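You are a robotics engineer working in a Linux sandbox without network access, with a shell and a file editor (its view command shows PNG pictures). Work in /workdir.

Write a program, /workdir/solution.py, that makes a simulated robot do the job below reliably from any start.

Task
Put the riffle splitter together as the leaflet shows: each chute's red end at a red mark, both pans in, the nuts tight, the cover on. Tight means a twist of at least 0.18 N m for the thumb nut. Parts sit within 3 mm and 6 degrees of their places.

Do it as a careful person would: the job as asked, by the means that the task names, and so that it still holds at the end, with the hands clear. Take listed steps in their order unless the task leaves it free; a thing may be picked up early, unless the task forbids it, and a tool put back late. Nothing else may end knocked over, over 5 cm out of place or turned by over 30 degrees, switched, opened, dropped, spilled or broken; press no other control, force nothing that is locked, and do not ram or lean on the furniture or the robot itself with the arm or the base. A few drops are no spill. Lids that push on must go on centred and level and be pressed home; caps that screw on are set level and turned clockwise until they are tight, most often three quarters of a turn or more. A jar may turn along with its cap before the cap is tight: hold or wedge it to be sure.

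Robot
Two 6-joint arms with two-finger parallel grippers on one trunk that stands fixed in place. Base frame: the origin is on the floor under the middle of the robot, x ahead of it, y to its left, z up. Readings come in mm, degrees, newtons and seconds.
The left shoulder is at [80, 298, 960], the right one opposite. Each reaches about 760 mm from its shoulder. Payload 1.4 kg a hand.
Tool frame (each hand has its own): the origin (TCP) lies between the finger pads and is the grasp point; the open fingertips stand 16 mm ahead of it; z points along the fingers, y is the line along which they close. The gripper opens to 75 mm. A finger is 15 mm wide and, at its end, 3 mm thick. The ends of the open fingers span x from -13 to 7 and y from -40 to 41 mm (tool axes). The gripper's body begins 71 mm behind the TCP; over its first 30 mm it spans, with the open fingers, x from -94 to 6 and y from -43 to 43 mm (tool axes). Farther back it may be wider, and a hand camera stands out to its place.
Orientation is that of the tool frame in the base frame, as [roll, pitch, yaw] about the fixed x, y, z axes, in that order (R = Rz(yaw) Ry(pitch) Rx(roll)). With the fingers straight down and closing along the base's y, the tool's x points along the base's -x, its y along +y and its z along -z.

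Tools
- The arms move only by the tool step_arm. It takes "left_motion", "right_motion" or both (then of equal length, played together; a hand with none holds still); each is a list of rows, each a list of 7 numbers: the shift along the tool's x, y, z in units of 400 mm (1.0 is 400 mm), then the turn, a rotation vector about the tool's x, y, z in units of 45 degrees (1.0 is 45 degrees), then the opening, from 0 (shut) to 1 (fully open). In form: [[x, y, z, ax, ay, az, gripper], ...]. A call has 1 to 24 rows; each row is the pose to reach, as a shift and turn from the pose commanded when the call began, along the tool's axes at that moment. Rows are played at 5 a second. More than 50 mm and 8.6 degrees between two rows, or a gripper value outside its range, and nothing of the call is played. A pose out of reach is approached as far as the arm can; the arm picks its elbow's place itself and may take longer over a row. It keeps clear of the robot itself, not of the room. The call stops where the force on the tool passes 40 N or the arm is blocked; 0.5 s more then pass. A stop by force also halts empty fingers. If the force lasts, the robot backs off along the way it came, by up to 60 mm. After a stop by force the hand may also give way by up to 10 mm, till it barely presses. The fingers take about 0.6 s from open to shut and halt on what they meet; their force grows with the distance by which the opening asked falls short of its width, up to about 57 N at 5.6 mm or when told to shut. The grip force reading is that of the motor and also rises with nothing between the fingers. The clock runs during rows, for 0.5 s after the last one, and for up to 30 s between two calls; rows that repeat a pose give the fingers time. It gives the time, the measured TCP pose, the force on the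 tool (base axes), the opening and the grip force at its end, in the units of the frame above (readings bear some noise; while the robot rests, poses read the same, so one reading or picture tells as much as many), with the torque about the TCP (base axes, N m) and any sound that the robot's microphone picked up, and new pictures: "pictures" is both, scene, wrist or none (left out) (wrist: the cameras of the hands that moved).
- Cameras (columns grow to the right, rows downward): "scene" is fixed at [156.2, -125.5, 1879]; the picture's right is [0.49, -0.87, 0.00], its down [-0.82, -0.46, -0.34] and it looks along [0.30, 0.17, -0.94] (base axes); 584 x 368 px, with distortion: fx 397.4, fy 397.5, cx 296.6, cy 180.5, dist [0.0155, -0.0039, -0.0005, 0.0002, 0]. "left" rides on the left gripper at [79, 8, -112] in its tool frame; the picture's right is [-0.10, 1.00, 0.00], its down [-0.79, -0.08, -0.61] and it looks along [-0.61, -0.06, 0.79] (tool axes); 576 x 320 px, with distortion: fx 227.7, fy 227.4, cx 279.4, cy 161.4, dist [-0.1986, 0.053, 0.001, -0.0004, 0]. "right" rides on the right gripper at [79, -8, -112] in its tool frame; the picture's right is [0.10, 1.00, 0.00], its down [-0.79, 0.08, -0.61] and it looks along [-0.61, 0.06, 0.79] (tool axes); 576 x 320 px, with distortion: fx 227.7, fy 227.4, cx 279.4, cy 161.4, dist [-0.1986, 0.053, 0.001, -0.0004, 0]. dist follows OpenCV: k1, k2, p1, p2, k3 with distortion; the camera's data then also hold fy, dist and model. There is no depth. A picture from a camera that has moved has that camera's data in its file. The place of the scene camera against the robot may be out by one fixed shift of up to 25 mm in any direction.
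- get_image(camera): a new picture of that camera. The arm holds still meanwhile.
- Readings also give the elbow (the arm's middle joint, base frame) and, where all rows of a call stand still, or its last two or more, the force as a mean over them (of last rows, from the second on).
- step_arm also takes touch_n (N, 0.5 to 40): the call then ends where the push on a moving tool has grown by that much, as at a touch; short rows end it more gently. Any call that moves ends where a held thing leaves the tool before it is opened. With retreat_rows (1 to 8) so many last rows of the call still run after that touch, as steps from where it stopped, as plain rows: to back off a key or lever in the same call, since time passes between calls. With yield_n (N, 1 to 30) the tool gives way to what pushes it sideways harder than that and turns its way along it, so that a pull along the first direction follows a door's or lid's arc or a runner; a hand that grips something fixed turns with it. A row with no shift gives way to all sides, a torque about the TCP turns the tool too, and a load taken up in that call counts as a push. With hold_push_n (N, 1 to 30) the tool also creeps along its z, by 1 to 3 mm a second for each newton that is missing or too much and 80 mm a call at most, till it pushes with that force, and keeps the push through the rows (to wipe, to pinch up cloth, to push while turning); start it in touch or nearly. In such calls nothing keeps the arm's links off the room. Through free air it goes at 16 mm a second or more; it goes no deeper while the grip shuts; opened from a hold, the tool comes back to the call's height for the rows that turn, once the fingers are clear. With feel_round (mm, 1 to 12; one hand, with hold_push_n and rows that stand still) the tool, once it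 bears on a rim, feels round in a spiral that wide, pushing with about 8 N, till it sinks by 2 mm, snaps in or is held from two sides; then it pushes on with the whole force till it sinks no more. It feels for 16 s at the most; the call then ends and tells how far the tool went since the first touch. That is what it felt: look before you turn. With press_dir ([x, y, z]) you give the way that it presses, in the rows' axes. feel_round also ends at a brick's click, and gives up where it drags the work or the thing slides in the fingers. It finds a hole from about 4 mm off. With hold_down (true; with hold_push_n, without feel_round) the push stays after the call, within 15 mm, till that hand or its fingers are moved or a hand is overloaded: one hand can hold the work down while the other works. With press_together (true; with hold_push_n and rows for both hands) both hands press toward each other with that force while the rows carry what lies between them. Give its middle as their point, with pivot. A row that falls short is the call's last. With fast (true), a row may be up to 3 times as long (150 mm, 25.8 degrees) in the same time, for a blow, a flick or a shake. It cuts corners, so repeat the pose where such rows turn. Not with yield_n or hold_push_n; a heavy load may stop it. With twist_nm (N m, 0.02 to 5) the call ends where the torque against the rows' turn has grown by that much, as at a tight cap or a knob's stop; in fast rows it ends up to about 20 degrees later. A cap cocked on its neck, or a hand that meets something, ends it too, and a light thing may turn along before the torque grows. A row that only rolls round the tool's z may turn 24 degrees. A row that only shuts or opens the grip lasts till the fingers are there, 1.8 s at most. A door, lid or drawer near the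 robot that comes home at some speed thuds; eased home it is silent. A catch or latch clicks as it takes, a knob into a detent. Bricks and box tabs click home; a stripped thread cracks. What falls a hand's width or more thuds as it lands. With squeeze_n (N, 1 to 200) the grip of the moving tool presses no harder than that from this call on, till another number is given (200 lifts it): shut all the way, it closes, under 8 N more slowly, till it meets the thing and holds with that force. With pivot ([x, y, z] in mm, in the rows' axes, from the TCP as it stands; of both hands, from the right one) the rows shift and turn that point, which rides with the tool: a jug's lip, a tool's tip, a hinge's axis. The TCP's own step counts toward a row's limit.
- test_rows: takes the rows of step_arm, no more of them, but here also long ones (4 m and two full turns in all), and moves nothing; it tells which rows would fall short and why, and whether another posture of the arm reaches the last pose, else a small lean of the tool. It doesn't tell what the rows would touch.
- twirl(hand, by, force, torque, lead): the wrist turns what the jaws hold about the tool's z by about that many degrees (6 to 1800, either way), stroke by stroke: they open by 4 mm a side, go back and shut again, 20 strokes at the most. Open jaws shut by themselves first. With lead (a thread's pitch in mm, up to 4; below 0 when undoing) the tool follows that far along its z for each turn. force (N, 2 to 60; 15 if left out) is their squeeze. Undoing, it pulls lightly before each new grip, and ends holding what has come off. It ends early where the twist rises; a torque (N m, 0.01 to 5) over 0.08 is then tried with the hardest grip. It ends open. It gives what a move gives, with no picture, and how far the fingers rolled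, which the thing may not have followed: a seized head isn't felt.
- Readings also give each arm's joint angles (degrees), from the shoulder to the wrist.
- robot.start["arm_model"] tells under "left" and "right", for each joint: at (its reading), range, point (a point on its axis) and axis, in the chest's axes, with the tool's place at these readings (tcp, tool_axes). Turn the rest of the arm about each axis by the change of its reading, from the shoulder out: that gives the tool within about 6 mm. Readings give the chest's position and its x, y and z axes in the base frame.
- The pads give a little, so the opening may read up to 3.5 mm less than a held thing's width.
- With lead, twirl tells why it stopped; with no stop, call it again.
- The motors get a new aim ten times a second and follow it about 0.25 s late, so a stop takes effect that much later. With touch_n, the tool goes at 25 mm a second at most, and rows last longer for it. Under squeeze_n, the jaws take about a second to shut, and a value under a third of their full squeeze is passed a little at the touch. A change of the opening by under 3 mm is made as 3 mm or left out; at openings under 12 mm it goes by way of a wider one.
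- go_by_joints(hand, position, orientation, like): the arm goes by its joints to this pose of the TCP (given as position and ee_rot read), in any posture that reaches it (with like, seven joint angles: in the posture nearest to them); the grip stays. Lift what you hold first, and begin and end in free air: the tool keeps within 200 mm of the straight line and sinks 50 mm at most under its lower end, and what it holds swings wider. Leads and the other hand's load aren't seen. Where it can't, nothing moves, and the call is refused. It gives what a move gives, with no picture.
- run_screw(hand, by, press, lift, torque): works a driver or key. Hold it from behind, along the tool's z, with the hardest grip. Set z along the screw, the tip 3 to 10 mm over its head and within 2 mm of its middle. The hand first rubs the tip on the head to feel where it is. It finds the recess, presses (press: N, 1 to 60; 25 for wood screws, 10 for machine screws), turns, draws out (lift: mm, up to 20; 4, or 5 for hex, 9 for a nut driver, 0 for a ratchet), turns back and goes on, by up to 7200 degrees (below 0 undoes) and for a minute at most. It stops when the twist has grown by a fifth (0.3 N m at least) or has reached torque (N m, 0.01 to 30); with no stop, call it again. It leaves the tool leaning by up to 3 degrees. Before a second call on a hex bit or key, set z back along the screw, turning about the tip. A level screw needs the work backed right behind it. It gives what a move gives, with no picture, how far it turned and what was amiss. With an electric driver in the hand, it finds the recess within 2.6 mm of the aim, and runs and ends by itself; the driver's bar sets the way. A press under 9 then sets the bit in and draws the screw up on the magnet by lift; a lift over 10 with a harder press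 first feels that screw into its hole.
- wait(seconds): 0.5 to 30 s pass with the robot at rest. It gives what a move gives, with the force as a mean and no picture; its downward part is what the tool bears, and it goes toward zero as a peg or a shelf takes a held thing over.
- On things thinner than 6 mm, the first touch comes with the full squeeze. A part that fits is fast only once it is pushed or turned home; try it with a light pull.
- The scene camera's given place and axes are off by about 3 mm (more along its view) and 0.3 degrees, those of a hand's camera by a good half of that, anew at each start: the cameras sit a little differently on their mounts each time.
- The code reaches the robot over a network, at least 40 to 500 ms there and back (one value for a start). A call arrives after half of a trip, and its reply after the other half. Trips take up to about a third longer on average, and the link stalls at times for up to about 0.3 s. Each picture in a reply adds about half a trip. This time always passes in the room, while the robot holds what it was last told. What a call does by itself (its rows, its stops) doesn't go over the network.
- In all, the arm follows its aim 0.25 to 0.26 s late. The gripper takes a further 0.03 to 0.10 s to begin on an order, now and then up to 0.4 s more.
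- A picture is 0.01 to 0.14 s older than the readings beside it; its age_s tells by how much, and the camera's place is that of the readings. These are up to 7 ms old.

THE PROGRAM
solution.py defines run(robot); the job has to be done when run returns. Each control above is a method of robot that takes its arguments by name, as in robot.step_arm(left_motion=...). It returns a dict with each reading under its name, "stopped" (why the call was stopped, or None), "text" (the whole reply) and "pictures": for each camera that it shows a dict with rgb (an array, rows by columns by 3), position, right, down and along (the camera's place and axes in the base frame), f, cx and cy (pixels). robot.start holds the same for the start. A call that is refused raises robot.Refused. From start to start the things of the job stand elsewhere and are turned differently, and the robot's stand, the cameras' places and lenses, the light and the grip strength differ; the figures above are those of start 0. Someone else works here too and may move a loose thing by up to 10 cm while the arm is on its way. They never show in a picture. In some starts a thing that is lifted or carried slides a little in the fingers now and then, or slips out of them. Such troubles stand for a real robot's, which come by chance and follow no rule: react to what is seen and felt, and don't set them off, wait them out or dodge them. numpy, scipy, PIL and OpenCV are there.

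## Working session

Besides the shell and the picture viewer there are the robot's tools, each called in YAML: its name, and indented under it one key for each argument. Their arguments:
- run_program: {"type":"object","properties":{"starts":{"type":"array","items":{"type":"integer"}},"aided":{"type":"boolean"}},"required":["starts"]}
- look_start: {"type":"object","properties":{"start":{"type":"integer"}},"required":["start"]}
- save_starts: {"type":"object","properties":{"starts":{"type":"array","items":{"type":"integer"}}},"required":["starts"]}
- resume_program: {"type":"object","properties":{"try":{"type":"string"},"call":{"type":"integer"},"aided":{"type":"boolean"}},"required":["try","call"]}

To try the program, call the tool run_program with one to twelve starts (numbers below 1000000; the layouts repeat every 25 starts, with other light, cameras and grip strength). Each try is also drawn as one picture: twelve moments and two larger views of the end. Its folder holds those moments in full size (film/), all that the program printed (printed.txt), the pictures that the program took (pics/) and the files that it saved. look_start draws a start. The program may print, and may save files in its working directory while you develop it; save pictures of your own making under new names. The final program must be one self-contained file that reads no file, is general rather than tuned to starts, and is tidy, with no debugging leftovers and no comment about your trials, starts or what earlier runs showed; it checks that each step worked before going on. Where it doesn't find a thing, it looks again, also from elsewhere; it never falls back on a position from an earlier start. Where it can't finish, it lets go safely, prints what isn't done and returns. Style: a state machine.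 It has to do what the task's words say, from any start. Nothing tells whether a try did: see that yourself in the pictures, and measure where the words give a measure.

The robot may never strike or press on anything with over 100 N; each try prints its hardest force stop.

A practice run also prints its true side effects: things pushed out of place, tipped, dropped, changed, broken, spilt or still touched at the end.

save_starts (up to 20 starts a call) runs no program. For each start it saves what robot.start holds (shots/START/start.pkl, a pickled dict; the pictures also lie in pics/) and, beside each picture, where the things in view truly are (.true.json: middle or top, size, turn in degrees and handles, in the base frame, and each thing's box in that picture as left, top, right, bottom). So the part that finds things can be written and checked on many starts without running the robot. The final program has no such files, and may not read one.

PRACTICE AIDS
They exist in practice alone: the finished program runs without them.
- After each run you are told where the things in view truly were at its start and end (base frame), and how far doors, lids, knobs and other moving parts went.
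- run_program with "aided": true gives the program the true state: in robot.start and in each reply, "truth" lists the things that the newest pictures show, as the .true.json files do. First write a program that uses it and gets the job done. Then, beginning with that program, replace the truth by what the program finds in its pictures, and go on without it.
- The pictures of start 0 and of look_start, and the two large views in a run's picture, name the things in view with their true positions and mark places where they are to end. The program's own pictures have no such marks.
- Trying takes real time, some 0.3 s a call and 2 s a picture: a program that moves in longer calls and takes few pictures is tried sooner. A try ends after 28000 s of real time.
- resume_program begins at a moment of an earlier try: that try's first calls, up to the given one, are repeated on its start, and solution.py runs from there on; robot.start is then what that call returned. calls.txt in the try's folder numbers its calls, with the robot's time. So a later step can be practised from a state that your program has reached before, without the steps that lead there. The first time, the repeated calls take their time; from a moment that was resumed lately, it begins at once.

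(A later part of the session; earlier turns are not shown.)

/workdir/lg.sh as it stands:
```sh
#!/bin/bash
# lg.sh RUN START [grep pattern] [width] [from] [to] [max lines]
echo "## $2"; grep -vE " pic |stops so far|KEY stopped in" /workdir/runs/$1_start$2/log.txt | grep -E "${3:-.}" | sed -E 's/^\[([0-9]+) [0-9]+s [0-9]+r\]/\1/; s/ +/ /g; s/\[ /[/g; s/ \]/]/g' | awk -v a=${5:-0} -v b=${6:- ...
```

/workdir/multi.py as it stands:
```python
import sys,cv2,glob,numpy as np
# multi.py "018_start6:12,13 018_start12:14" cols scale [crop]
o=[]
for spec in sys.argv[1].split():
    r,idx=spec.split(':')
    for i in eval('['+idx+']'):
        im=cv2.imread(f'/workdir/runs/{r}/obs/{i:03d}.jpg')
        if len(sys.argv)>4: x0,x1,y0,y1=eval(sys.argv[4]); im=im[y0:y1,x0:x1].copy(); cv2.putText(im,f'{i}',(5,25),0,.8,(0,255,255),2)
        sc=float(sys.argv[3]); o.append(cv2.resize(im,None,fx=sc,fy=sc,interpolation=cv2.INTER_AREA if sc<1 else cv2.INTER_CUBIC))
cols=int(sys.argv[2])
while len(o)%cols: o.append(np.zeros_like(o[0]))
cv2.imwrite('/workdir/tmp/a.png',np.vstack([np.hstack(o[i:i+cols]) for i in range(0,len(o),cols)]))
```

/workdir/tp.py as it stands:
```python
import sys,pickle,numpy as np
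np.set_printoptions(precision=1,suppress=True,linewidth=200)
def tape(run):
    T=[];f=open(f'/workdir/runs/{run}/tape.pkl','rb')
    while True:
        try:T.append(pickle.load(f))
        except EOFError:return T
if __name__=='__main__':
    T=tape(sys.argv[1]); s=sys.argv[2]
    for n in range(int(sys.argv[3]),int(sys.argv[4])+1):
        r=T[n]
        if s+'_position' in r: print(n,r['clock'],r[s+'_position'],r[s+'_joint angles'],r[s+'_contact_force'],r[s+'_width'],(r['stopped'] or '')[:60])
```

```bash
cd /workdir; cat src/e_view.py; grep -nE "LOST|slipped|left the|SEARCH|found|missing|TROUBLE|FINISH" runs/021_start101/log.txt | sed -n 17,60p | cut -c1-150
```

```text
# ---------------------------------------------------------------- pictures

GAMMA = 2.2
MIXES = np.array([[-1, 0, 1], [1, -1.3, .3], [-.8, -.2, 0], [.1, .45, .45], [.1, .45, .45]], np.float32)
BLUR_BIAS = np.array([.17, .65, -.48, 0, 0])        # pixels by which blur moves each kind of edge outward
BLUENESS = np.array([0, 3, 2, 0, 1, 0])               # order of the materials in hue; 0 where it is not certain
COLOUR = np.array([NOTHING, BLUE, STEEL, STEEL, BENCH, RED])     # black and steel are both grey


class View:
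    """A picture with its lens and colours; for a hand camera also which pixels the hand leaves free."""

    def __init__(self, picture, mount=None, width=0.0):
        self.lens = np.array([[picture['f'], 0, picture['cx']], [0, picture.get('fy', picture['f']), picture['cy']],
                              [0, 0, 1]])
        self.dist = np.array(picture.get('dist', np.zeros(5)), float)
        rgb = picture['rgb'].astype(np.float32)
        self.size = rgb.shape[1::-1]
        if mount is None:
            hand = np.zeros(rgb.shape[:2], np.uint8)
            grey = np.median(rgb[rgb.min(2) > np.percentile(rgb.min(2), 75)], axis=0)
        else:
            fingers = self.covered(mount, finger_corners(width, 1)) | self.covered(mount, finger_corners(width, -1))
            hand = fingers | self.covered(mount, corners_of((-94, 6), (-43, 43), (-58, -100)))
            grey = rgb[cv2.erode(fingers, np.ones((11, 11), np.uint8)) > 0].mean(0)
        self.rgb = rgb = rgb * (grey.mean() / grey)
        self.free = cv2.distanceTransform(1 - hand, cv2.DIST_L2, 3)
        self.light = cv2.GaussianBlur(100 * (rgb / 100) ** GAMMA, (0, 0), 0.5)
        self.materials = self.classify()

    def classify(self):
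        """The material that each pixel looks like; paper and walls pass for steel."""
        r, g, b = cv2.split(cv2.GaussianBlur(self.rgb, (0, 0), 0.7))
        total = r + g + b + 15
        warm, red = (r - b) / total, (r - np.maximum(g, b)) / total
        brown = (warm > 0.1) & (red > 0.04) & (self.free > 3)
        bench_warm, bench_total = (np.median(a[brown]) if brown.any() else 0.0 for a in (warm, total))
        bench = (warm > 0.62 * bench_warm) & (red > 0.02) & (r - b > 0.42 * bench_warm * bench_total)
        tests = [self.free < 2.5, red > 0.2, warm < -0.13, bench, total < 0.7 * bench_total]
        return np.select(tests, [NOTHING, RED, BLUE, BENCH, BLACK], STEEL).astype(np.uint8)

    def covered(self, mount, corners):
        """The pixels behind a convex piece of the hand."""
        seen = apply(inv(mount), np.linspace(corners[:, None], corners[None], 6).reshape(-1, 3))
        pixels = self.project(seen[seen[:, 2] > 0.4 * np.linalg.norm(seen, axis=1)])
        return cv2.fillConvexPoly(np.zeros(self.size[::-1], np.uint8), cv2.convexHull(pixels.round().astype(np.int32)), 1)

    def project(self, points):
        xy = points[:, :2] / np.maximum(points[:, 2:], 1e-3)
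        x, y = xy.T
        k1, k2, p1, p2, k3 = self.dist
        r = x * x + y * y
        bent = xy * (1 + r * (k1 + r * (k2 + r * k3)))[:, None]
        bent += np.c_[2 * p1 * x * y + p2 * (r + 2 * x * x), p1 * (r + 2 * y * y) + 2 * p2 * x * y]
        return bent * np.diag(self.lens)[:2] + self.lens[:2, 2]

    def slopes(self, points):
        """Pixels per mm along the camera's axes."""
        return np.stack([(self.project(points + 0.1 * e) - self.project(points)) / 0.1 for e in np.eye(3)], -1)

    def rays(self, pixels):
        xy = cv2.undistortPointsIter(np.asarray(pixels, float).reshape(-1, 1, 2), self.lens, self.dist, None, None,
                                     (cv2.TERM_CRITERIA_COUNT, 20, 0)).reshape(-1, 2)
        return unit(np.c_[xy, np.ones(len(xy))])

    def sample(self, image, pixels):
        return cv2.remap(image, pixels.astype(np.float32), None, cv2.INTER_LINEAR, borderMode=cv2.BORDER_REPLICATE)

    def material_at(self, pixels):
        return cv2.remap(self.materials, pixels.astype(np.float32), None, cv2.INTER_NEAREST)

    def open_at(self, pixels):
        """Whether pixels lie in the picture and clear of the hand."""
        inside = ((pixels > 2) & (pixels < np.array(self.size) - 3)).all(-1)
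        return inside & (self.sample(self.free, np.clip(pixels, -1, 1e4).reshape(len(pixels), -1, 2))
                         .reshape(inside.shape) > 2.5)

    def responses(self, pixels, normals, kinds, reach, masked):
        """Offsets along the normals, and how much the picture looks like an edge of each kind there."""
        steps = np.arange(-reach - 3, reach + 3.1, 0.5)
        grid = pixels[:, None] + (steps + BLUR_BIAS[kinds, None])[..., None] * normals[:, None]
        along = normals[:, None, ::-1] * [1, -1]
        colours = sum(self.sample(self.light, grid + k * along) for k in (-2, -0.7, 0.7, 2)) / 4
        level = (gaussian_filter1d(colours.mean(-1), 4, axis=1) + 10) * 1.76
        signal = np.einsum('nsc,nc->ns', colours, MIXES[kinds])
        soft = gaussian_filter1d(signal, 0.8, axis=1)
        ridge = np.minimum(gaussian_filter1d(signal, 1.6, axis=1, order=2) * -12,
                           3 * (soft - np.maximum(np.roll(soft, 4, 1), np.roll(soft, -4, 1))))
        step = gaussian_filter1d(signal, 1.4, axis=1, order=1) * -6
        response = np.select([kinds[:, None] == RIDGE, kinds[:, None] == RIM], [ridge, np.maximum(ridge, 0.7 * np.abs(step))], step) / level
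        return steps, response * (self.open_at(grid) if masked else 1)

    def find_edges(self, pixels, normals, kinds, sigma, masked):
        """Offset along each normal, and strength, of the edge of that kind which is both strong and near."""
        steps, response = self.responses(pixels, normals, kinds, np.ceil(2.5 * sigma.max()), masked)
        offsets, left, middle, right = steps[6:-6], response[:, 5:-7], response[:, 6:-6], response[:, 7:-5]
        score = np.where((middle >= left) & (middle > right), np.sqrt(middle.clip(0, 0.6)), 0)
        at = (score * np.exp(-0.5 * (offsets / sigma[:, None]) ** 2)).argmax(1)
        a, b, c, s = (v[np.arange(len(at)), at] for v in (left, middle, right, score))
        return offsets[at] + 0.25 * (a - c) / np.minimum(a - 2 * b + c, -1e-6) * (s > 0), b * (s > 0)
78:[29 124s 227r] found pan [615. 292.   0.] 8 0
81:[29 124s 227r] TROUBLE the pan is not where it was
277:[209 652s 1348r] STOPPED stopped in row 8 (right hand): the held thing left the tool; the commanded pose is now the
278:[209 652s 1348r] TROUBLE the right arm stopped: stopped in row 8 (right hand): the held thing left the tool; the commanded pose is now the measure
280:[210 653s 1349r] LOST chute [402.79 -97.61 107.95]
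281:[210 653s 1349r] == SEARCH
307:[219 710s 1433r] found chute [588. 127.  -0.] -180 0
312:[220 716s 1441r] found chute [613. 112.   0.] 179 0
328:[233 783s 1571r] missing ['chute']
466:[407 1308s 2468r] == SEARCH
491:[427 1414s 2602r] missing ['chute']
493:[427 1414s 2602r] == SEARCH
517:[447 1519s 2731r] missing ['chute']
519:[447 1519s 2731r] == SEARCH
523:[449 1530s 2741r] found chute [ 393. -276.    7.] 52 90
524:[449 1530s 2741r] missing []
788:[942 3002s 5158r] == FINISH
```

```bash
cd /workdir; sed -n '272,328p;519,560p' runs/021_start101/log.txt | sed -E 's/^\[([0-9]+) [0-9]+s [0-9]+r\]/\1/; s/ +/ /g' | cut -c1-130; python tp.py 021_start101 right 207 211
```

```text
206 pic 82 take fr:99/0.65 ch:59/0.73 ch:29/0.66 ch:32/0.78 pa:75/0.96 ch:22/0.95
207 take [-2. -0.4 -0.6 0.6 -0.4 -0.5] width 13.2 59 0.73
208 pic 83 look_at_load fr:128/0.70 ch:39/0.97 ch:29/0.97 ch:26/0.96 pa:91/0.69 ch:7/0.71 ch:20/1.00 ch:32/0.91
208 held [-3. 0.1 1. 0.1 0.8 -0. ] 39 0.97
208 == FIT
209 STOPPED stopped in row 8 (right hand): the held thing left the tool; the commanded pose is now the
209 TROUBLE the right arm stopped: stopped in row 8 (right hand): the held thing left the tool; the commanded pose is now the meas
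209 == RECOVER
210 LOST chute [402.79 -97.61 107.95]
210 == SEARCH
211 pic 84 look_at fr:192/0.82 ho:72/0.39 co:42/0.86 nu:15/1.00 nu:15/1.00 ch:20/0.95 ch:25/0.72 ch:32/0.84 pa:99/0.65 ch:12/0.08 
211 try chute [ 342. -219. 0.] 33 0.21 0.43 [0.63 0.96]
211 try chute [ 373. -218. 0.] 42 0.33 0.58 [1.56 0.77]
211 try chute [ 364. -277. 7.] 34 0.24 0.4 [2.94 1.59]
211 try chute [ 399. -271. 7.] 33 0.27 0.4 [3.01 1.49]
211 try chute [403. -98. 15.] 42 0.17 0.5 [0.5 0. ]
212 pic 85 look_at fr:175/0.77 ho:126/0.43 co:43/0.91 ch:23/1.00 ch:23/0.83 pa:112/0.67 ch:22/0.59 ch:6/0.83 ch:23/0.91
212 try chute [ 371. -198. 0.] 39 0.21 0.59 [1.21 1.01]
212 try chute [ 364. -278. 7.] 29 0.14 0.4 [2.85 1.07]
212 try chute [ 399. -272. 7.] 30 0.3 0.4 [2.96 1.54]
212 try chute [ 356. -266. 7.] 30 0.23 0.51 [2.43 0.67]
212 try chute [403. -98. 15.] 40 0.17 0.5 [0.47 0. ]
213 pic 86 look_at fr:183/0.83 nu:16/0.81 ch:7/0.71 ch:19/0.58 pa:104/0.60 ch:19/0.89 ch:19/0.74 ch:22/0.55 ch:35/0.86
213 try chute [403. -98. 15.] 40 0.15 0.5 [0.54 0. ]
215 pic 87 look_at fr:149/0.74 ho:73/0.40 co:67/0.81 nu:16/1.00 ch:26/0.92 ch:23/0.91 pa:45/0.98 ch:33/0.67 ch:20/1.00 ch:24/1.00 
215 try chute [ 394. -273. 7.] 17 0.35 0.57 [2.94 1.94]
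215 try chute [ 358. -276. 7.] 19 0.42 0.57 [2.77 1.1 ]
216 pic 88 look_at 
217 pic 89 look_at fr:140/0.85 ho:125/0.50 co:58/0.90 nu:10/1.00 ch:14/0.93 ch:16/0.88 ch:33/0.67 pa:88/0.50 ch:30/0.47 pa:6/0.50 
217 try chute [ 365. -276. 7.] 29 0.31 0.4 [2.75 1.23]
217 try chute [ 400. -270. 7.] 29 0.34 0.4 [2.93 1.65]
217 try chute [ 403. -265. 7.] 30 0.17 0.56 [2.85 0.83]
218 pic 90 look_at fr:158/0.75 nu:8/0.75 ch:15/0.80 ch:16/0.25 ch:37/0.57 ch:15/0.87 pa:68/0.60 ch:24/0.54 ch:9/0.89 ch:16/0.94 pa
219 pic 91 look_at fr:108/0.07 ho:41/0.07 co:43/0.23 nu:16/0.38 ch:19/0.05 ch:19/0.37 pa:41/0.07 ch:36/0.14 ch:17/0.00 ch:17/0.12 
219 try chute [588. 125. 0.] 41 0.49 0.43 [2.77 2.15]
219 found chute [588. 127. -0.] -180 0
219 doubt chute [615.45 112.2 ] 36 0.14 0.5
219 GONE
220 pic 92 look_at fr:6/1.00 ch:31/0.55 ch:19/0.58 ch:37/0.14
220 try chute [610. 111. 0.] 32 0.56 0.41 [2.74 1.83]
220 found chute [613. 112. 0.] 179 0
220 doubt chute [588.25 125.83] 37 0.14 0.5
220 GONE
221 pic 93 look_at fr:39/0.97 ch:40/0.38 ch:40/0.47 pa:4/0.00 pa:32/0.53 ch:39/0.56 ch:21/0.57 ch:30/0.67
222 pic 94 look_at fr:16/0.50 pa:11/0.45 ch:38/0.58
223 pic 95 look_at fr:172/0.81 co:5/0.80 nu:5/1.00 nu:5/0.80 ch:17/0.76 ch:37/0.65 ch:17/0.35 ch:15/0.87 pa:89/0.58 ch:15/0.73 ch:
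225 pic 96 look_at fr:177/0.79 nu:4/0.75 ch:22/0.91 ch:21/0.57 ch:22/0.73 ch:19/0.89 pa:37/1.00 ch:23/0.91 ch:23/0.87 pa:32/0.72 c
226 pic 97 look_at nu:19/0.89
227 pic 98 look_at fr:131/0.85 ho:19/0.16 co:17/0.47 nu:16/1.00 nu:15/0.80 ch:24/0.67 ch:26/0.81 pa:84/0.55 pa:5/1.00 ch:35/0.57 c
227 doubt hopper [ 384.65 -419.97] 19 0.16 1.0
228 pic 99 look_at fr:192/0.73 co:46/0.59 nu:15/1.00 ch:9/0.78 ch:15/0.80 pa:57/0.79 ch:15/0.73 ch:15/0.67 pa:11/0.64 ch:7/0.29 ho
229 pic 100 look_at fr:177/0.86 nu:18/0.89 nu:15/1.00 ch:17/0.82 ch:8/0.75 ch:16/0.94 pa:64/0.77 ch:19/0.95 ch:18/0.89 pa:33/0.73 
230 pic 101 look_at fr:14/0.93 co:90/0.97 nu:17/0.94 nu:15/1.00 ho:4/1.00
231 pic 102 look_at fr:64/0.89 co:76/0.83 nu:15/1.00 pa:20/0.45 pa:15/0.73 ho:95/0.51
232 pic 103 look_at fr:20/0.80 nu:23/0.83 nu:17/0.94 pa:18/0.89
233 pic 104 look_at fr:218/0.76 co:73/0.62 ch:17/0.94 ch:26/0.88 ch:16/0.81 pa:76/0.71 ch:15/0.60 ch:15/0.67 ch:25/0.88 ch:7/0.57 
233 missing ['chute']
447 == SEARCH
449 pic 181 look_at fr:144/0.76 co:67/0.81 nu:16/1.00 ch:26/0.96 ch:21/0.76 ch:26/1.00 ch:23/0.83 pa:44/0.98 ch:20/0.95 ch:23/1.00
449 try chute [ 358. -280. 7.] 17 0.47 0.56 [2.92 1.67]
449 try chute [ 393. -277. 7.] 14 0.64 0.57 [2.93 1.83]
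449 found chute [ 393. -276. 7.] 52 90
449 missing []
449 == CHOOSE
449 MOVE chute [ 393. -276. 7.] left to [ 378. -161.] cost 7.3 lean -45 along 0.0
449 == TAKE
450 pic 182 confirm fr:76/0.89 co:11/0.91 nu:15/0.87 ch:8/0.88 pa:46/0.83 pa:21/0.90 ho:66/0.27 ch:54/0.26
450 doubt hopper [ 382.97 -421.42] 66 0.27 0.8
450 doubt chute [ 393.95 -273.88] 54 0.26 1.0
454 pic 183 take fr:75/0.89 co:9/1.00 nu:13/0.85 ch:7/1.00 pa:15/0.93 ho:21/0.43 ch:50/0.30
458 take [ 0.6 -1.2 -0.3 0.1 0.2 0.1] width 49.7 50 0.3
459 pic 184 look_at_load fr:84/0.86 nu:7/0.57 nu:10/1.00 ch:7/0.86 pa:48/0.83 pa:23/0.91 ho:72/0.33 ch:30/0.10
459 refit chute 30 0.1 31 0.29
459 held [-0. -1.6 0.1 -0.8 0. -0. ] 30 0.1
459 == SET_DOWN
461 pic 185 look_at_load fr:136/0.77 co:26/0.50 nu:16/0.88 ch:6/1.00 ch:9/0.33 pa:123/0.54 ho:99/0.29 ch:38/0.16
461 refit chute 38 0.16 38 0.21
461 held [-0.1 -2.6 0.2 -1.4 0.1 0. ] 38 0.16
465 down [-3.1 -0.6 -3.6 -0.2 0.6 -0.7]
467 pic 186 confirm fr:134/0.77 co:21/0.57 nu:16/0.94 ch:6/0.00 pa:125/0.59 ho:94/0.29 ch:44/0.23
467 try chute [ 380. -161. 0.] 45 0.27 0.4 [2.32 2.04]
467 try chute [ 378. -160. 0.] 38 0.32 0.6 [2.1 2.1]
467 doubt hopper [ 382.91 -421.38] 94 0.29 1.0
467 doubt chute [ 381.24 -158.82] 44 0.23 1.0
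467 == CHOOSE
467 MOVE chute [ 381. -159. 0.] right to chute 7 cost 0.4 lean 10 along 0.0
467 == TAKE
470 pic 187 confirm fr:116/0.72 nu:11/0.73 ch:34/0.91 pa:89/0.79 ch:30/1.00 ch:22/0.86 ch:26/1.00 ho:17/0.18 ch:49/0.29
470 try chute [ 381. -163. 0.] 49 0.31 0.4 [2.78 2.13]
470 doubt chute [ 381.06 -160.47] 49 0.29 1.0
472 pic 188 take fr:98/0.83 nu:6/0.83 ch:40/0.57 pa:102/0.75 ch:26/0.96 pa:20/0.00 ch:32/1.00 ho:9/0.56 ch:59/0.34
473 take [ 0.3 -1.5 1.1 -0.4 0.4 -1.4] width 13.2 59 0.34
474 pic 189 look_at_load fr:123/0.71 nu:16/0.81 ch:34/0.88 pa:90/0.78 ch:30/1.00 ch:20/0.90 ch:28/0.96 ho:8/0.00 ch:37/0.49
474 refit chute 37 0.49 37 0.49
474 held [-0.2 -0. -0.9 -0. 0.3 -0. ] 37 0.49
474 == FIT
476 pic 190 look_at_load fr:152/0.66 co:4/0.75 nu:16/0.94 nu:16/0.81 ch:24/1.00 ch:33/0.85 ch:29/0.86 ch:25/0.96 pa:33/1.00 ch:26/
476 held [-0.2 0. -0.6 0. 0. -0.1] 12 0.83
481 dip [-0.8 0. -2.6 0.7 0.9 0.1]
207 645.4 [372.5, -78.1, 793.5] [36.5, 34.9, 0.0, 101.9, 37.9, 79.7, -60.5] [-1.3, -2.5, 3.3] 13.2 
208 647.8 [372.3, -77.7, 828.4] [36.7, 31.0, 0.0, 99.2, 44.3, 79.8, -60.6] [-0.2, -0.2, -3.7] 13.2 
209 651.6 [391.0, -84.6, 901.3] [34.2, 26.9, 0.0, 88.2, 56.1, 81.7, -47.7] [0.1, 0.6, 0.4] 0.0 stopped in row 8 (right hand): the held thing left the tool;
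210 652.9 [391.0, -84.5, 901.3] [34.2, 26.9, 0.0, 88.2, 56.1, 81.7, -47.8] [0.2, 0.2, 0.7] 0.0 
211 658.4 [377.0, -76.3, 901.1] [32.9, 26.5, 0.0, 88.9, 55.5, 93.3, 35.1] [6.5, 3.7, 0.6] 0.0 
```

```bash
cd /workdir; python multi.py "021_start101:84,89,182,186,187,188" 2 0.7
```

```text
(no output)
```

View /workdir/tmp/a.png

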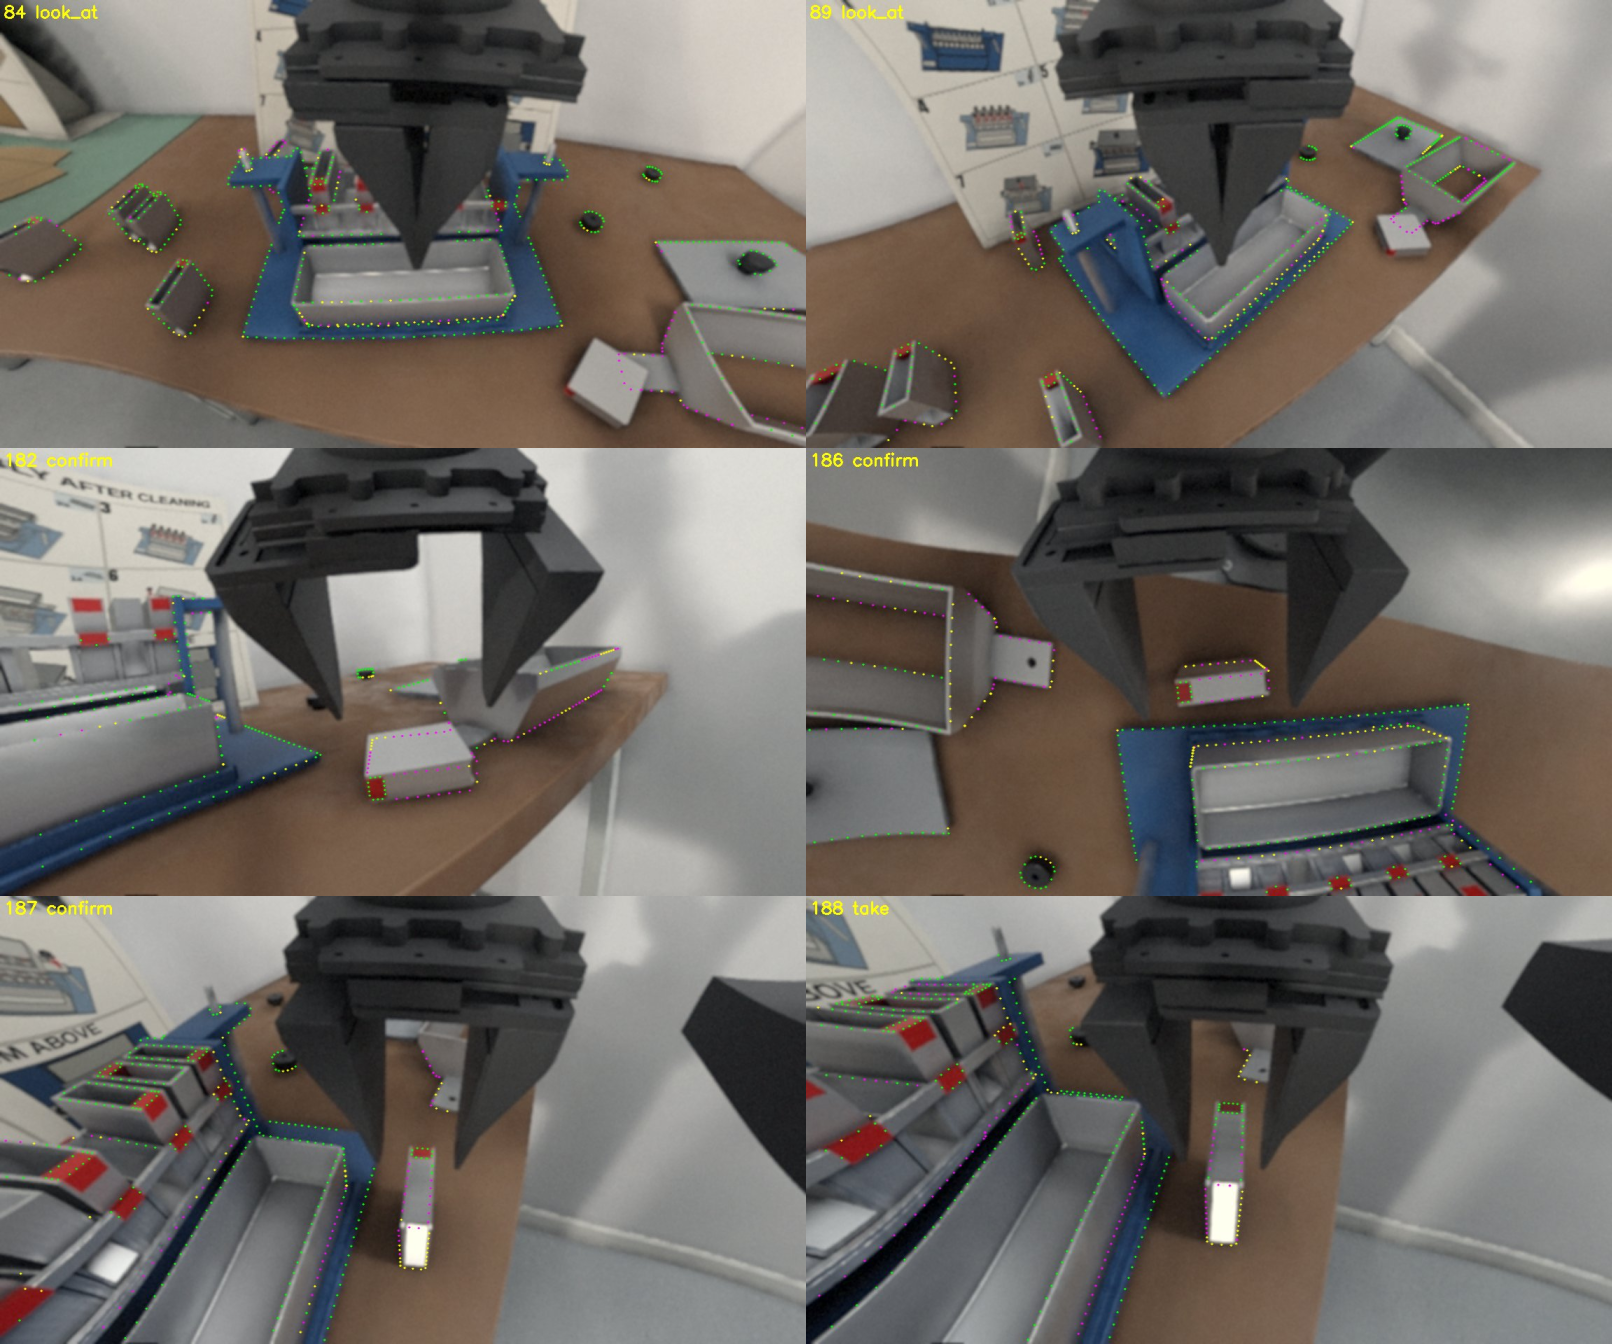

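```bash
cd /workdir; cat src/b_shape.py; grep -n "^def \|^[A-Z].*=\|^import\|^from" src/a_geo.py; cat rp.py mock.py
```

```text
# ---------------------------------------------------------------- shapes

NOTHING, BLUE, STEEL, BLACK, BENCH, RED = range(6)      # materials
HUE, REDNESS, DARK, RIDGE, RIM = range(5)               # what marks an edge in a picture
FACES = ((0, 3, 2, 1), (4, 5, 6, 7), (0, 1, 5, 4), (1, 2, 6, 5), (2, 3, 7, 6), (3, 0, 4, 7))
PLANES = 10
LOWER = 'lower'                                         # an outline without the top edges


class Shape:
    """Convex solids, and the edges and bright rims on them that a camera can follow."""

    def __init__(self, grain=9):
        self.grain = grain
        self.planes = np.zeros((0, PLANES, 4))
        self.materials = np.zeros(0, int)
        self.edges, self.rims, self.rods = [], [], []
        self.skin = np.zeros((0, 3))

    def _solid(self, planes, material, skin):
        planes = planes + planes[:1] * (PLANES - len(planes))
        self.planes = np.concatenate([self.planes, [planes]])
        self.materials = np.append(self.materials, material)
        self.skin = np.vstack([self.skin, skin])
        self.low, self.high = self.skin.min(0), self.skin.max(0)
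        self.middle = (self.low + self.high) / 2
        self.radius = np.linalg.norm(self.skin - self.middle, axis=1).max() + 1

    def block(self, corners, material, outline=True):
        """A solid with two four-cornered ends."""
        c = np.array(corners, float)
        planes, skin, sides = [], [], {}
        for face in FACES:
            p = c[list(face)]
            n = unit(np.cross(p[2] - p[0], p[3] - p[1]))
            n = n * np.sign(n @ (p.mean(0) - c.mean(0)))
            planes.append([*n, (p @ n).max()])
            u, v = np.meshgrid(*[np.linspace(0, 1, int(np.linalg.norm(p[k] - p[0]) / self.grain) + 2) for k in (1, 3)])
            u, v = u.reshape(-1, 1), v.reshape(-1, 1)
            skin.append((1 - v) * ((1 - u) * p[0] + u * p[1]) + v * ((1 - u) * p[3] + u * p[2]))
            for i, j in zip(face, face[1:] + face[:1]):
                sides.setdefault((min(i, j), max(i, j)), []).append(n)
        self._solid(planes, material, np.unique(np.vstack(skin).round(1), axis=0))
        if outline:
            self.edges += [(c[i], c[j], n[0], n[1], material) for (i, j), n in sides.items()
                           if outline != LOWER or i < 4]

    def box(self, xs, ys, zs, material, outline=True):
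        ring = ((0, 0), (1, 0), (1, 1), (0, 1))
        self.block([(xs[i], ys[j], z) for z in zs for i, j in ring], material, outline)

    def rod(self, a, b, radius, material, outline=True):
        a, b = np.array(a, float), np.array(b, float)
        w = unit(b - a)
        u = unit(np.cross(w, EX if abs(w[0]) < 0.9 else EY))
        ring = [np.cos(t) * u + np.sin(t) * np.cross(w, u) for t in np.arange(8) * np.pi / 4]
        planes = [[*n, n @ a + radius * 0.97] for n in ring] + [[*w, w @ b], [*-w, -w @ a]]
        stops = np.linspace(a, b, int(np.linalg.norm(b - a) / self.grain) + 2)
        self._solid(planes, material, np.vstack([stops + radius * n for n in ring]))
        if outline:
            self.rods.append((a, b, radius, material))

    def tub(self, bottom, top, zs, wall, outline):
        """Four walls that lean outward; bottom and top are the outer half sizes."""
        ring = ((-1, -1), (1, -1), (1, 1), (-1, 1))
        for s, t in zip(ring, ring[1:] + ring[:1]):
            self.block([(k[0] * (size[0] - inset), k[1] * (size[1] - inset), z)
                        for size, z in zip((bottom, top), zs)
                        for k, inset in ((s, 0), (t, 0), (t, wall), (s, wall))], STEEL, outline)

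    def rim(self, a, b, kind=RIDGE):
        """The top of a thin wall: a RIDGE shows as a bright line, a RIM also as any step in brightness."""
        self.rims.append((np.array(a, float), np.array(b, float), np.cross(np.subtract(b, a), EZ), EZ, kind))

    def rims_round(self, x, y, z, kind):
        for k in (1, -1):
            self.rim((k * x, 4 - y, z), (k * x, y - 4, z), kind)
            self.rim((4 - x, k * y, z), (x - 4, k * y, z), kind)

    def mark(self, a, b, out, face):
        """The border of a red patch on a face."""
        self.rims.append((np.array(a, float), np.array(b, float), out, face, REDNESS))

    def outline(self, eye, spacing):
        """Points of the outline seen from eye, each with its tangent, outward way, material and fixed kind."""
        rows = []

        def line(a, b, out, material, kind=-1):
            length = np.linalg.norm(b - a)
            count = max(1, round(length / spacing * (2 if kind == REDNESS and self.radius < 50 else 1)))
            points = a + np.outer((np.arange(count) + 0.5) / count, b - a)
            rows.append(np.hstack([points, np.tile([*(b - a) / length, *out, material, kind], (count, 1))]))

        for a, b, n, m, material in self.edges:
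            if (n @ (eye - a) > 0) != (m @ (eye - a) > 0):
                line(a, b, n + m, material)
        for a, b, out, face, kind in self.rims:
            if kind == RIM or face @ unit(eye - a) > 0.15:
                line(a, b, unit(out), STEEL, kind)
        for a, b, radius, material in self.rods:
            w = unit(b - a)
            toward = eye - a - w * (w @ (eye - a))
            u = unit(toward)
            v = np.cross(w, u)
            graze = np.arccos(min(radius / np.linalg.norm(toward), 1))
            for t in (graze, -graze):
                n = np.cos(t) * u + np.sin(t) * v
                line(a + radius * n, b + radius * n, n, material)
            count = max(3, round(np.pi * radius / spacing * 1.5))
            for end, way in ((a, -w), (b, w)):
                arc = (-graze, graze) if way @ (eye - end) < 0 else (graze, 2 * np.pi - graze)
                for t in np.linspace(*arc, count + 2)[1:-1]:
                    n = np.cos(t) * u + np.sin(t) * v
                    rows.append([[*(end + radius * n), *np.cross(w, n), *(n + way), material, -1]])
        rows = np.vstack(rows)
        return rows[:, :3], rows[:, 3:6], rows[:, 6:9], rows[:, 9].astype(int), rows[:, 10].astype(int)

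    def cast(self, eye, rays):
        """Distance to the first solid along each ray, and its material."""
        normals = self.planes[..., :3].astype(np.float32)
        room = (self.planes[..., 3] - self.planes[..., :3] @ eye).astype(np.float32)
        rate = np.einsum('spk,rk->psr', normals, rays.astype(np.float32), optimize=True)
        t = room.T[..., None] / np.where(np.abs(rate) < 1e-7, np.float32(1e-7), rate)
        enter = np.where(rate < -1e-7, t, -np.inf).max(0)
        leave = np.where(rate < -1e-7, np.inf, t).min(0)
        enter[(enter > leave) | (enter < 0)] = np.inf
        distance = enter.min(0)
        return distance, np.where(np.isfinite(distance), self.materials[enter.argmin(0)], NOTHING)

    def distance(self, points):
        """How far each point is at least from the solids; negative inside."""
        over = np.einsum('spk,rk->psr', self.planes[..., :3], points, optimize=True)
        return (over - self.planes[..., 3].T[..., None]).max(0).min(0)


def clearance(movers, obstacles, enough=30.0):
    """Least distance, up to enough, from placed shapes to the bench and to other placed shapes."""
    for a, A in movers:
        enough = min(enough, (a.skin @ A[2, :3]).min() + A[2, 3])
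        middle = apply(A, a.middle)
        for b, B in obstacles:
            inside = (middle - B[:3, 3]) @ B[:3, :3]
            if np.linalg.norm(inside - inside.clip(b.low, b.high)) > a.radius + enough:
                continue
            local = inv(B) @ A
            for points, solid in ((apply(local, a.skin), b), (apply(inv(local), b.skin), a)):
                points = points[((points > solid.low - enough) & (points < solid.high + enough)).all(1)]
                if len(points):
                    enough = min(enough, solid.distance(points).min())
            if enough < -3:
                return enough
    return enough

1:from collections import Counter, defaultdict, namedtuple
2:from contextlib import suppress
3:from enum import Enum
4:from itertools import islice, product, takewhile
6:import cv2
7:import numpy as np
8:from scipy.linalg import block_diag
9:from scipy.ndimage import gaussian_filter1d
10:from scipy.sparse.csgraph import dijkstra
11:from scipy.spatial.transform import Rotation
16:EX, EY, EZ = np.eye(3)
19:def unit(v):
24:def shift(x=0.0, y=0.0, z=0.0):
30:def turn(vector):
36:def rx(angle):
40:def ry(angle):
44:def rz(angle):
48:def inv(T):
55:def apply(T, points):
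59:def rotvec(T):
63:def nudge(T, d):
70:def gap(A, B):
75:def yaw_of(T):
79:def tilt_of(T):
83:def wrap(angle, period=360.0):
87:def flat(x, y, z, yaw):
91:def skew(v):
95:def lever(source, target):
102:def spread(*sigmas):
106:def about(T, cov):
113:def corners_of(xs, ys, zs):
# offline replay of a run from a saved state; replies come from the tape whatever is asked
import os
os.environ['DEVLOG']='/dev/null'; os.environ['DEVOBS']='/workdir/runs/tmp/obs'
exec(open('/workdir/replay.py').read()); exec(open('/workdir/devlog.py').read())
dump_job=lambda *a:None
class End(Exception): pass
class Taped:
    Refused=KeyError
    def __init__(s,T,n,last): s.T,s.n,s.last_n,s.clock=T,n,last,0; s.start=T[0]
    def nxt(s,**k):
        s.n+=1
        if s.n>s.last_n: raise End
        return loaded(s.T[s.n])
    step_arm=get_image=nxt
def resume(run,name,last):
    T=tape(run); f=glob.glob(f'/workdir/runs/{run}/states/{name}*')[0]
    R=ROB[0]=Taped(T,int(os.path.basename(f)[:4]),last); J=load_job(f,R)
    return J,R,T
def walk(J,T,n0,n1,each):
    """Feeds replies n0+1..n1 to the arms; each(n,arm) is called for those with a picture."""
    for n in range(n0+1,n1+1):
        for arm in J.arms:
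            if arm.side+'_position' in T[n]:
                if np.abs(joints_for(arm.sign,read_pose(T[n],arm.side))-arm.q).max()>.01 or arm.side in (T[n].get('pictures') or {}) or abs(T[n][arm.side+'_width']-arm.width)>1:
                    head(arm,T[n])
                    if arm.picture: each(n,arm)
import sys; LOG=sys.stdout
import os
os.environ['DEVLOG']='/workdir/tmp/mock.log'
exec(open('/workdir/t24.py').read().split('def gname')[0]); exec(open('/workdir/devlog.py').read())
dump_job=lambda *a:None
class Refused(Exception): pass
class Mock:
    Refused=Refused
    def __init__(s,st): s.start=pickle.load(open(f'/workdir/shots/{st%25}/start.pkl','rb')); s.n=0; s.clock=0; s.rng=np.random.default_rng(1); s.hook=None
    def bind(s,J): s.J=J; s.cmd={a.side:chain(a.sign,a.command)[0] for a in J.arms}; s.q={a.side:a.q.copy() for a in J.arms}; s.w={a.side:a.width for a in J.arms}
    def step_arm(s,**k):
        s.n+=1; rep=dict(stopped=None,pictures={})
        for a in s.J.arms:
            rows=k.get(a.side+'_motion')
            if rows:
                assert len(rows)<=24; base=last=s.cmd[a.side]; s.clock+=len(rows)/5+.7
                for r in rows:
                    T=base@shift(*np.array(r[:3])*400)@turn(np.array(r[3:6])*45); g=gap(last,T); last=T
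                    assert np.linalg.norm(g[:3])<50 and np.linalg.norm(g[3:])<8.6
                    c=joints_for(a.sign,T); q=s.q[a.side]; e=s.rng.normal(0,.5*ROUGH)*(r is rows[-1])
                    s.q[a.side]=np.clip(q,c-a.lag(q,1)+a.trim+e,c-a.lag(q,-1)+a.trim+e)
                s.cmd[a.side]=last; w=rows[-1][6]*75
                if w<1: w=s.w[a.side] if s.w[a.side]<1 or a.load() else (25 if s.J.slack_nuts() and k.get('squeeze_n') else a.grip.width if k.get('squeeze_n') else 0)
                if k.get('squeeze_n'): s.sq=k['squeeze_n']
                s.w[a.side]=w
            T=chain(a.sign,s.q[a.side])[0]; q=s.q[a.side]
            rep.update({a.side+'_position':T[:3,3],a.side+'_ee_rot':Rotation.from_matrix(T[:3,:3]).as_euler('xyz',degrees=True),a.side+'_joint angles':np.insert(q,2,0),a.side+'_width':s.w[a.side],a.side+'_moment':[0,0,.5*(getattr(s,'sq',0)==45)]})
        if s.hook: s.hook(rep)
        return rep
def look(self,arm):
    arm.picture=None
    for p in self.belief.parts: p.match,p.shown=.9,50
    for n in self.slack_nuts():
        if sys._getframe(1).f_code.co_name=='height': n.pose=n.pose.copy(); n.pose[2,3]=max(n.pose[2,3]-2,NUT_SEAT)
Eyes.look=look; Eyes.review=lambda *a,**k:None
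def job(st):
    E=world(st); R=ROB[0]=Mock(st); J=Job(R); J.belief,J.arms,J.frame,J.bench=E.belief,E.arms,E.frame,E.bench
    for a in J.arms: a.robot=R; a.command=a.q.copy(); a.fixed=True; a.opening=20
    R.bind(J); J.survey=lambda:None; J.label_votes=1
    return J,R
if __name__=='__main__':
    rub=Guide.rub
    if os.environ.get('RUB'): Guide.rub=lambda s,at,sw,d,calls=2: rub(s,at,sw,-99,calls)
    for st in sys.argv[1:]:
        t=time.time(); J,R=job(int(st)); J.run(); print(st,R.n,'calls',round(R.clock),'s',round(time.time()-t),J.troubles,flush=True)
```

```bash
cd /workdir; grep -E -B3 -A3 "held thing left|has slipped" runs/0{18,19,20,21}_start*/log.txt | grep -E "held thing left the tool;|has slipped|LOST" | grep -v STOPPED | sed -E 's/runs\///; s/\/log.txt//; s/the commanded.*//' | cut -c1-140 | head -30; grep -hE "found (chute|nut|pan|hopper|cover).* (8[0-9]|9[0-9]|1[0-9][0-9])$" runs/0{18,19,20,21}_start*/log.txt | head; grep -hE " held \[" runs/021_start*/log.txt | python -c "
import sys,re,numpy as np
A=np.array([[float(x) for x in re.search(r'held \[(.*?)\]',l).group(1).split()] for l in sys.stdin]); print(len(A), np.percentile(np.abs(A),[50,90,99,100],axis=0).round(1))"
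```

```text
018_start0:[685 1738s 2464r] KEY stopped in row 5 (left hand) the held thing left the tool; 
018_start0:[685 1738s 2464r] TROUBLE the left arm stopped: stopped in row 5 (left hand): the held thing left the tool; 
021_start101:[209 652s 1348r] TROUBLE the right arm stopped: stopped in row 8 (right hand): the held thing left the tool; 
021_start101-[210 653s 1349r] LOST chute [402.79 -97.61 107.95]
021_start107:[449 1379s 2652r] TROUBLE the left arm stopped: stopped in row 20 (left hand): the held thing left the tool; 
021_start107:[450 1380s 2654r] TROUBLE the left arm stopped: stopped in row 1 (left hand): the held thing left the tool; 
021_start108:[293 719s 1600r] TROUBLE the left arm stopped: stopped in row 6 (left hand): the held thing left the tool; 
021_start108-[294 720s 1601r] LOST chute [402.76 197.52  35.07]
021_start110:[352 993s 2119r] TROUBLE the left arm stopped: stopped in row 6 (left hand): the held thing left the tool; 
021_start110-[353 994s 2121r] LOST chute [600.19 120.85  45.5 ]
021_start114:[611 1683s 3183r] TROUBLE the right arm stopped: stopped in row 16 (right hand): the held thing left the tool; 
021_start114:[936 2574s 4724r] TROUBLE the right arm stopped: stopped in row 22 (right hand): the held thing left the tool; 
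021_start114:[1007 2741s 4932r] TROUBLE the right arm stopped: stopped in row 22 (right hand): the held thing left the tool; 
021_start123:[627 1946s 3515r] TROUBLE the right arm stopped: stopped in row 18 (right hand): the held thing left the tool; 
021_start123:[640 1986s 3580r] TROUBLE the right arm stopped: stopped in row 18 (right hand): the held thing left the tool; 
021_start123:[670 2068s 3761r] TROUBLE the right arm stopped: stopped in row 16 (right hand): the held thing left the tool; 
[449 1530s 2741r] found chute [ 393. -276.    7.] 52 90
[826 2541s 4517r] found chute [388.  72.   7.] -175 90
[1204 3852s 6431r] found chute [ 406. -118.    7.] -175 90
[1209 3875s 6465r] found chute [408. -23.   7.] -40 90
[1237 4005s 6627r] found chute [407. -23.   7.] -39 90
[1584 5103s 8327r] found chute [416.  -3.   7.] -90 90
1184 [[ 1.6  0.2  1.4  0.2  0.7  0.2]
 [ 5.1  0.9  5.1  1.2  2.6  1. ]
 [13.1  2.4 15.1  3.8 10.   2.3]
 [14.2  7.8 26.5  9.  15.4  3.1]]
```

```bash
cd /workdir; for a in "108 290 300" "110 348 360"; do ./lg.sh 021 ${a%% *} . 130 $(echo $a | cut -d' ' -f2,3) 16; done; grep -E "LOST|found chute.* 90$" runs/021_start104/log.txt runs/021_start105/log.txt | cut -c1-110 | head -20
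```

```text
## 108
292 take [-1.5 -0.2 -0.6 -0.3 -0.9 0.] width 13.3 61 0.57
293 STOPPED stopped in row 6 (left hand): the held thing left the tool; the commanded pose is now the 
293 TROUBLE the left arm stopped: stopped in row 6 (left hand): the held thing left the tool; the commanded pose is now the measur
293 == RECOVER
294 LOST chute [402.76 197.52 35.07]
294 == SEARCH
295 try chute [402. 196. 0.] 49 0.55 0.4 [2.67 2.3]
295 found chute [401. 195. -0.] -178 0
295 missing []
295 == CHOOSE
295 MOVE chute [486. 245. -0.] left to chute 4 cost 0.6 lean 20 along 0.0
295 == TAKE
300 take [-0.2 -0.5 -0.8 0.1 0.4 0.] width 13.3 73 0.6
## 110
351 take [2.1 0.6 -0.6 -0.3 0.7 -0.4] width 51.6 67 0.51
352 STOPPED stopped in row 6 (left hand): the held thing left the tool; the commanded pose is now the 
352 TROUBLE the left arm stopped: stopped in row 6 (left hand): the held thing left the tool; the commanded pose is now the measur
352 == RECOVER
353 LOST chute [600.19 120.85 45.5]
353 == SEARCH
354 try chute [593. 122. 0.] 48 0.67 0.4 [2.81 2.19]
354 found chute [594. 122. 0.] -145 0
354 missing []
354 == CHOOSE
354 MOVE chute [594. 122. 0.] left to [406. 104.] cost 5.7 lean 30 along 0.0
354 == TAKE
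runs/021_start104/log.txt:[826 2541s 4517r] found chute [388.  72.   7.] -175 90
runs/021_start104/log.txt:[1204 3852s 6431r] found chute [ 406. -118.    7.] -175 90
runs/021_start104/log.txt:[1209 3875s 6465r] found chute [408. -23.   7.] -40 90
runs/021_start104/log.txt:[1215 3898s 6488r] LOST chute [609.21 181.97  -0.15]
runs/021_start104/log.txt:[1237 4005s 6627r] found chute [407. -23.   7.] -39 90
runs/021_start104/log.txt:[1584 5103s 8327r] found chute [416.  -3.   7.] -90 90
```

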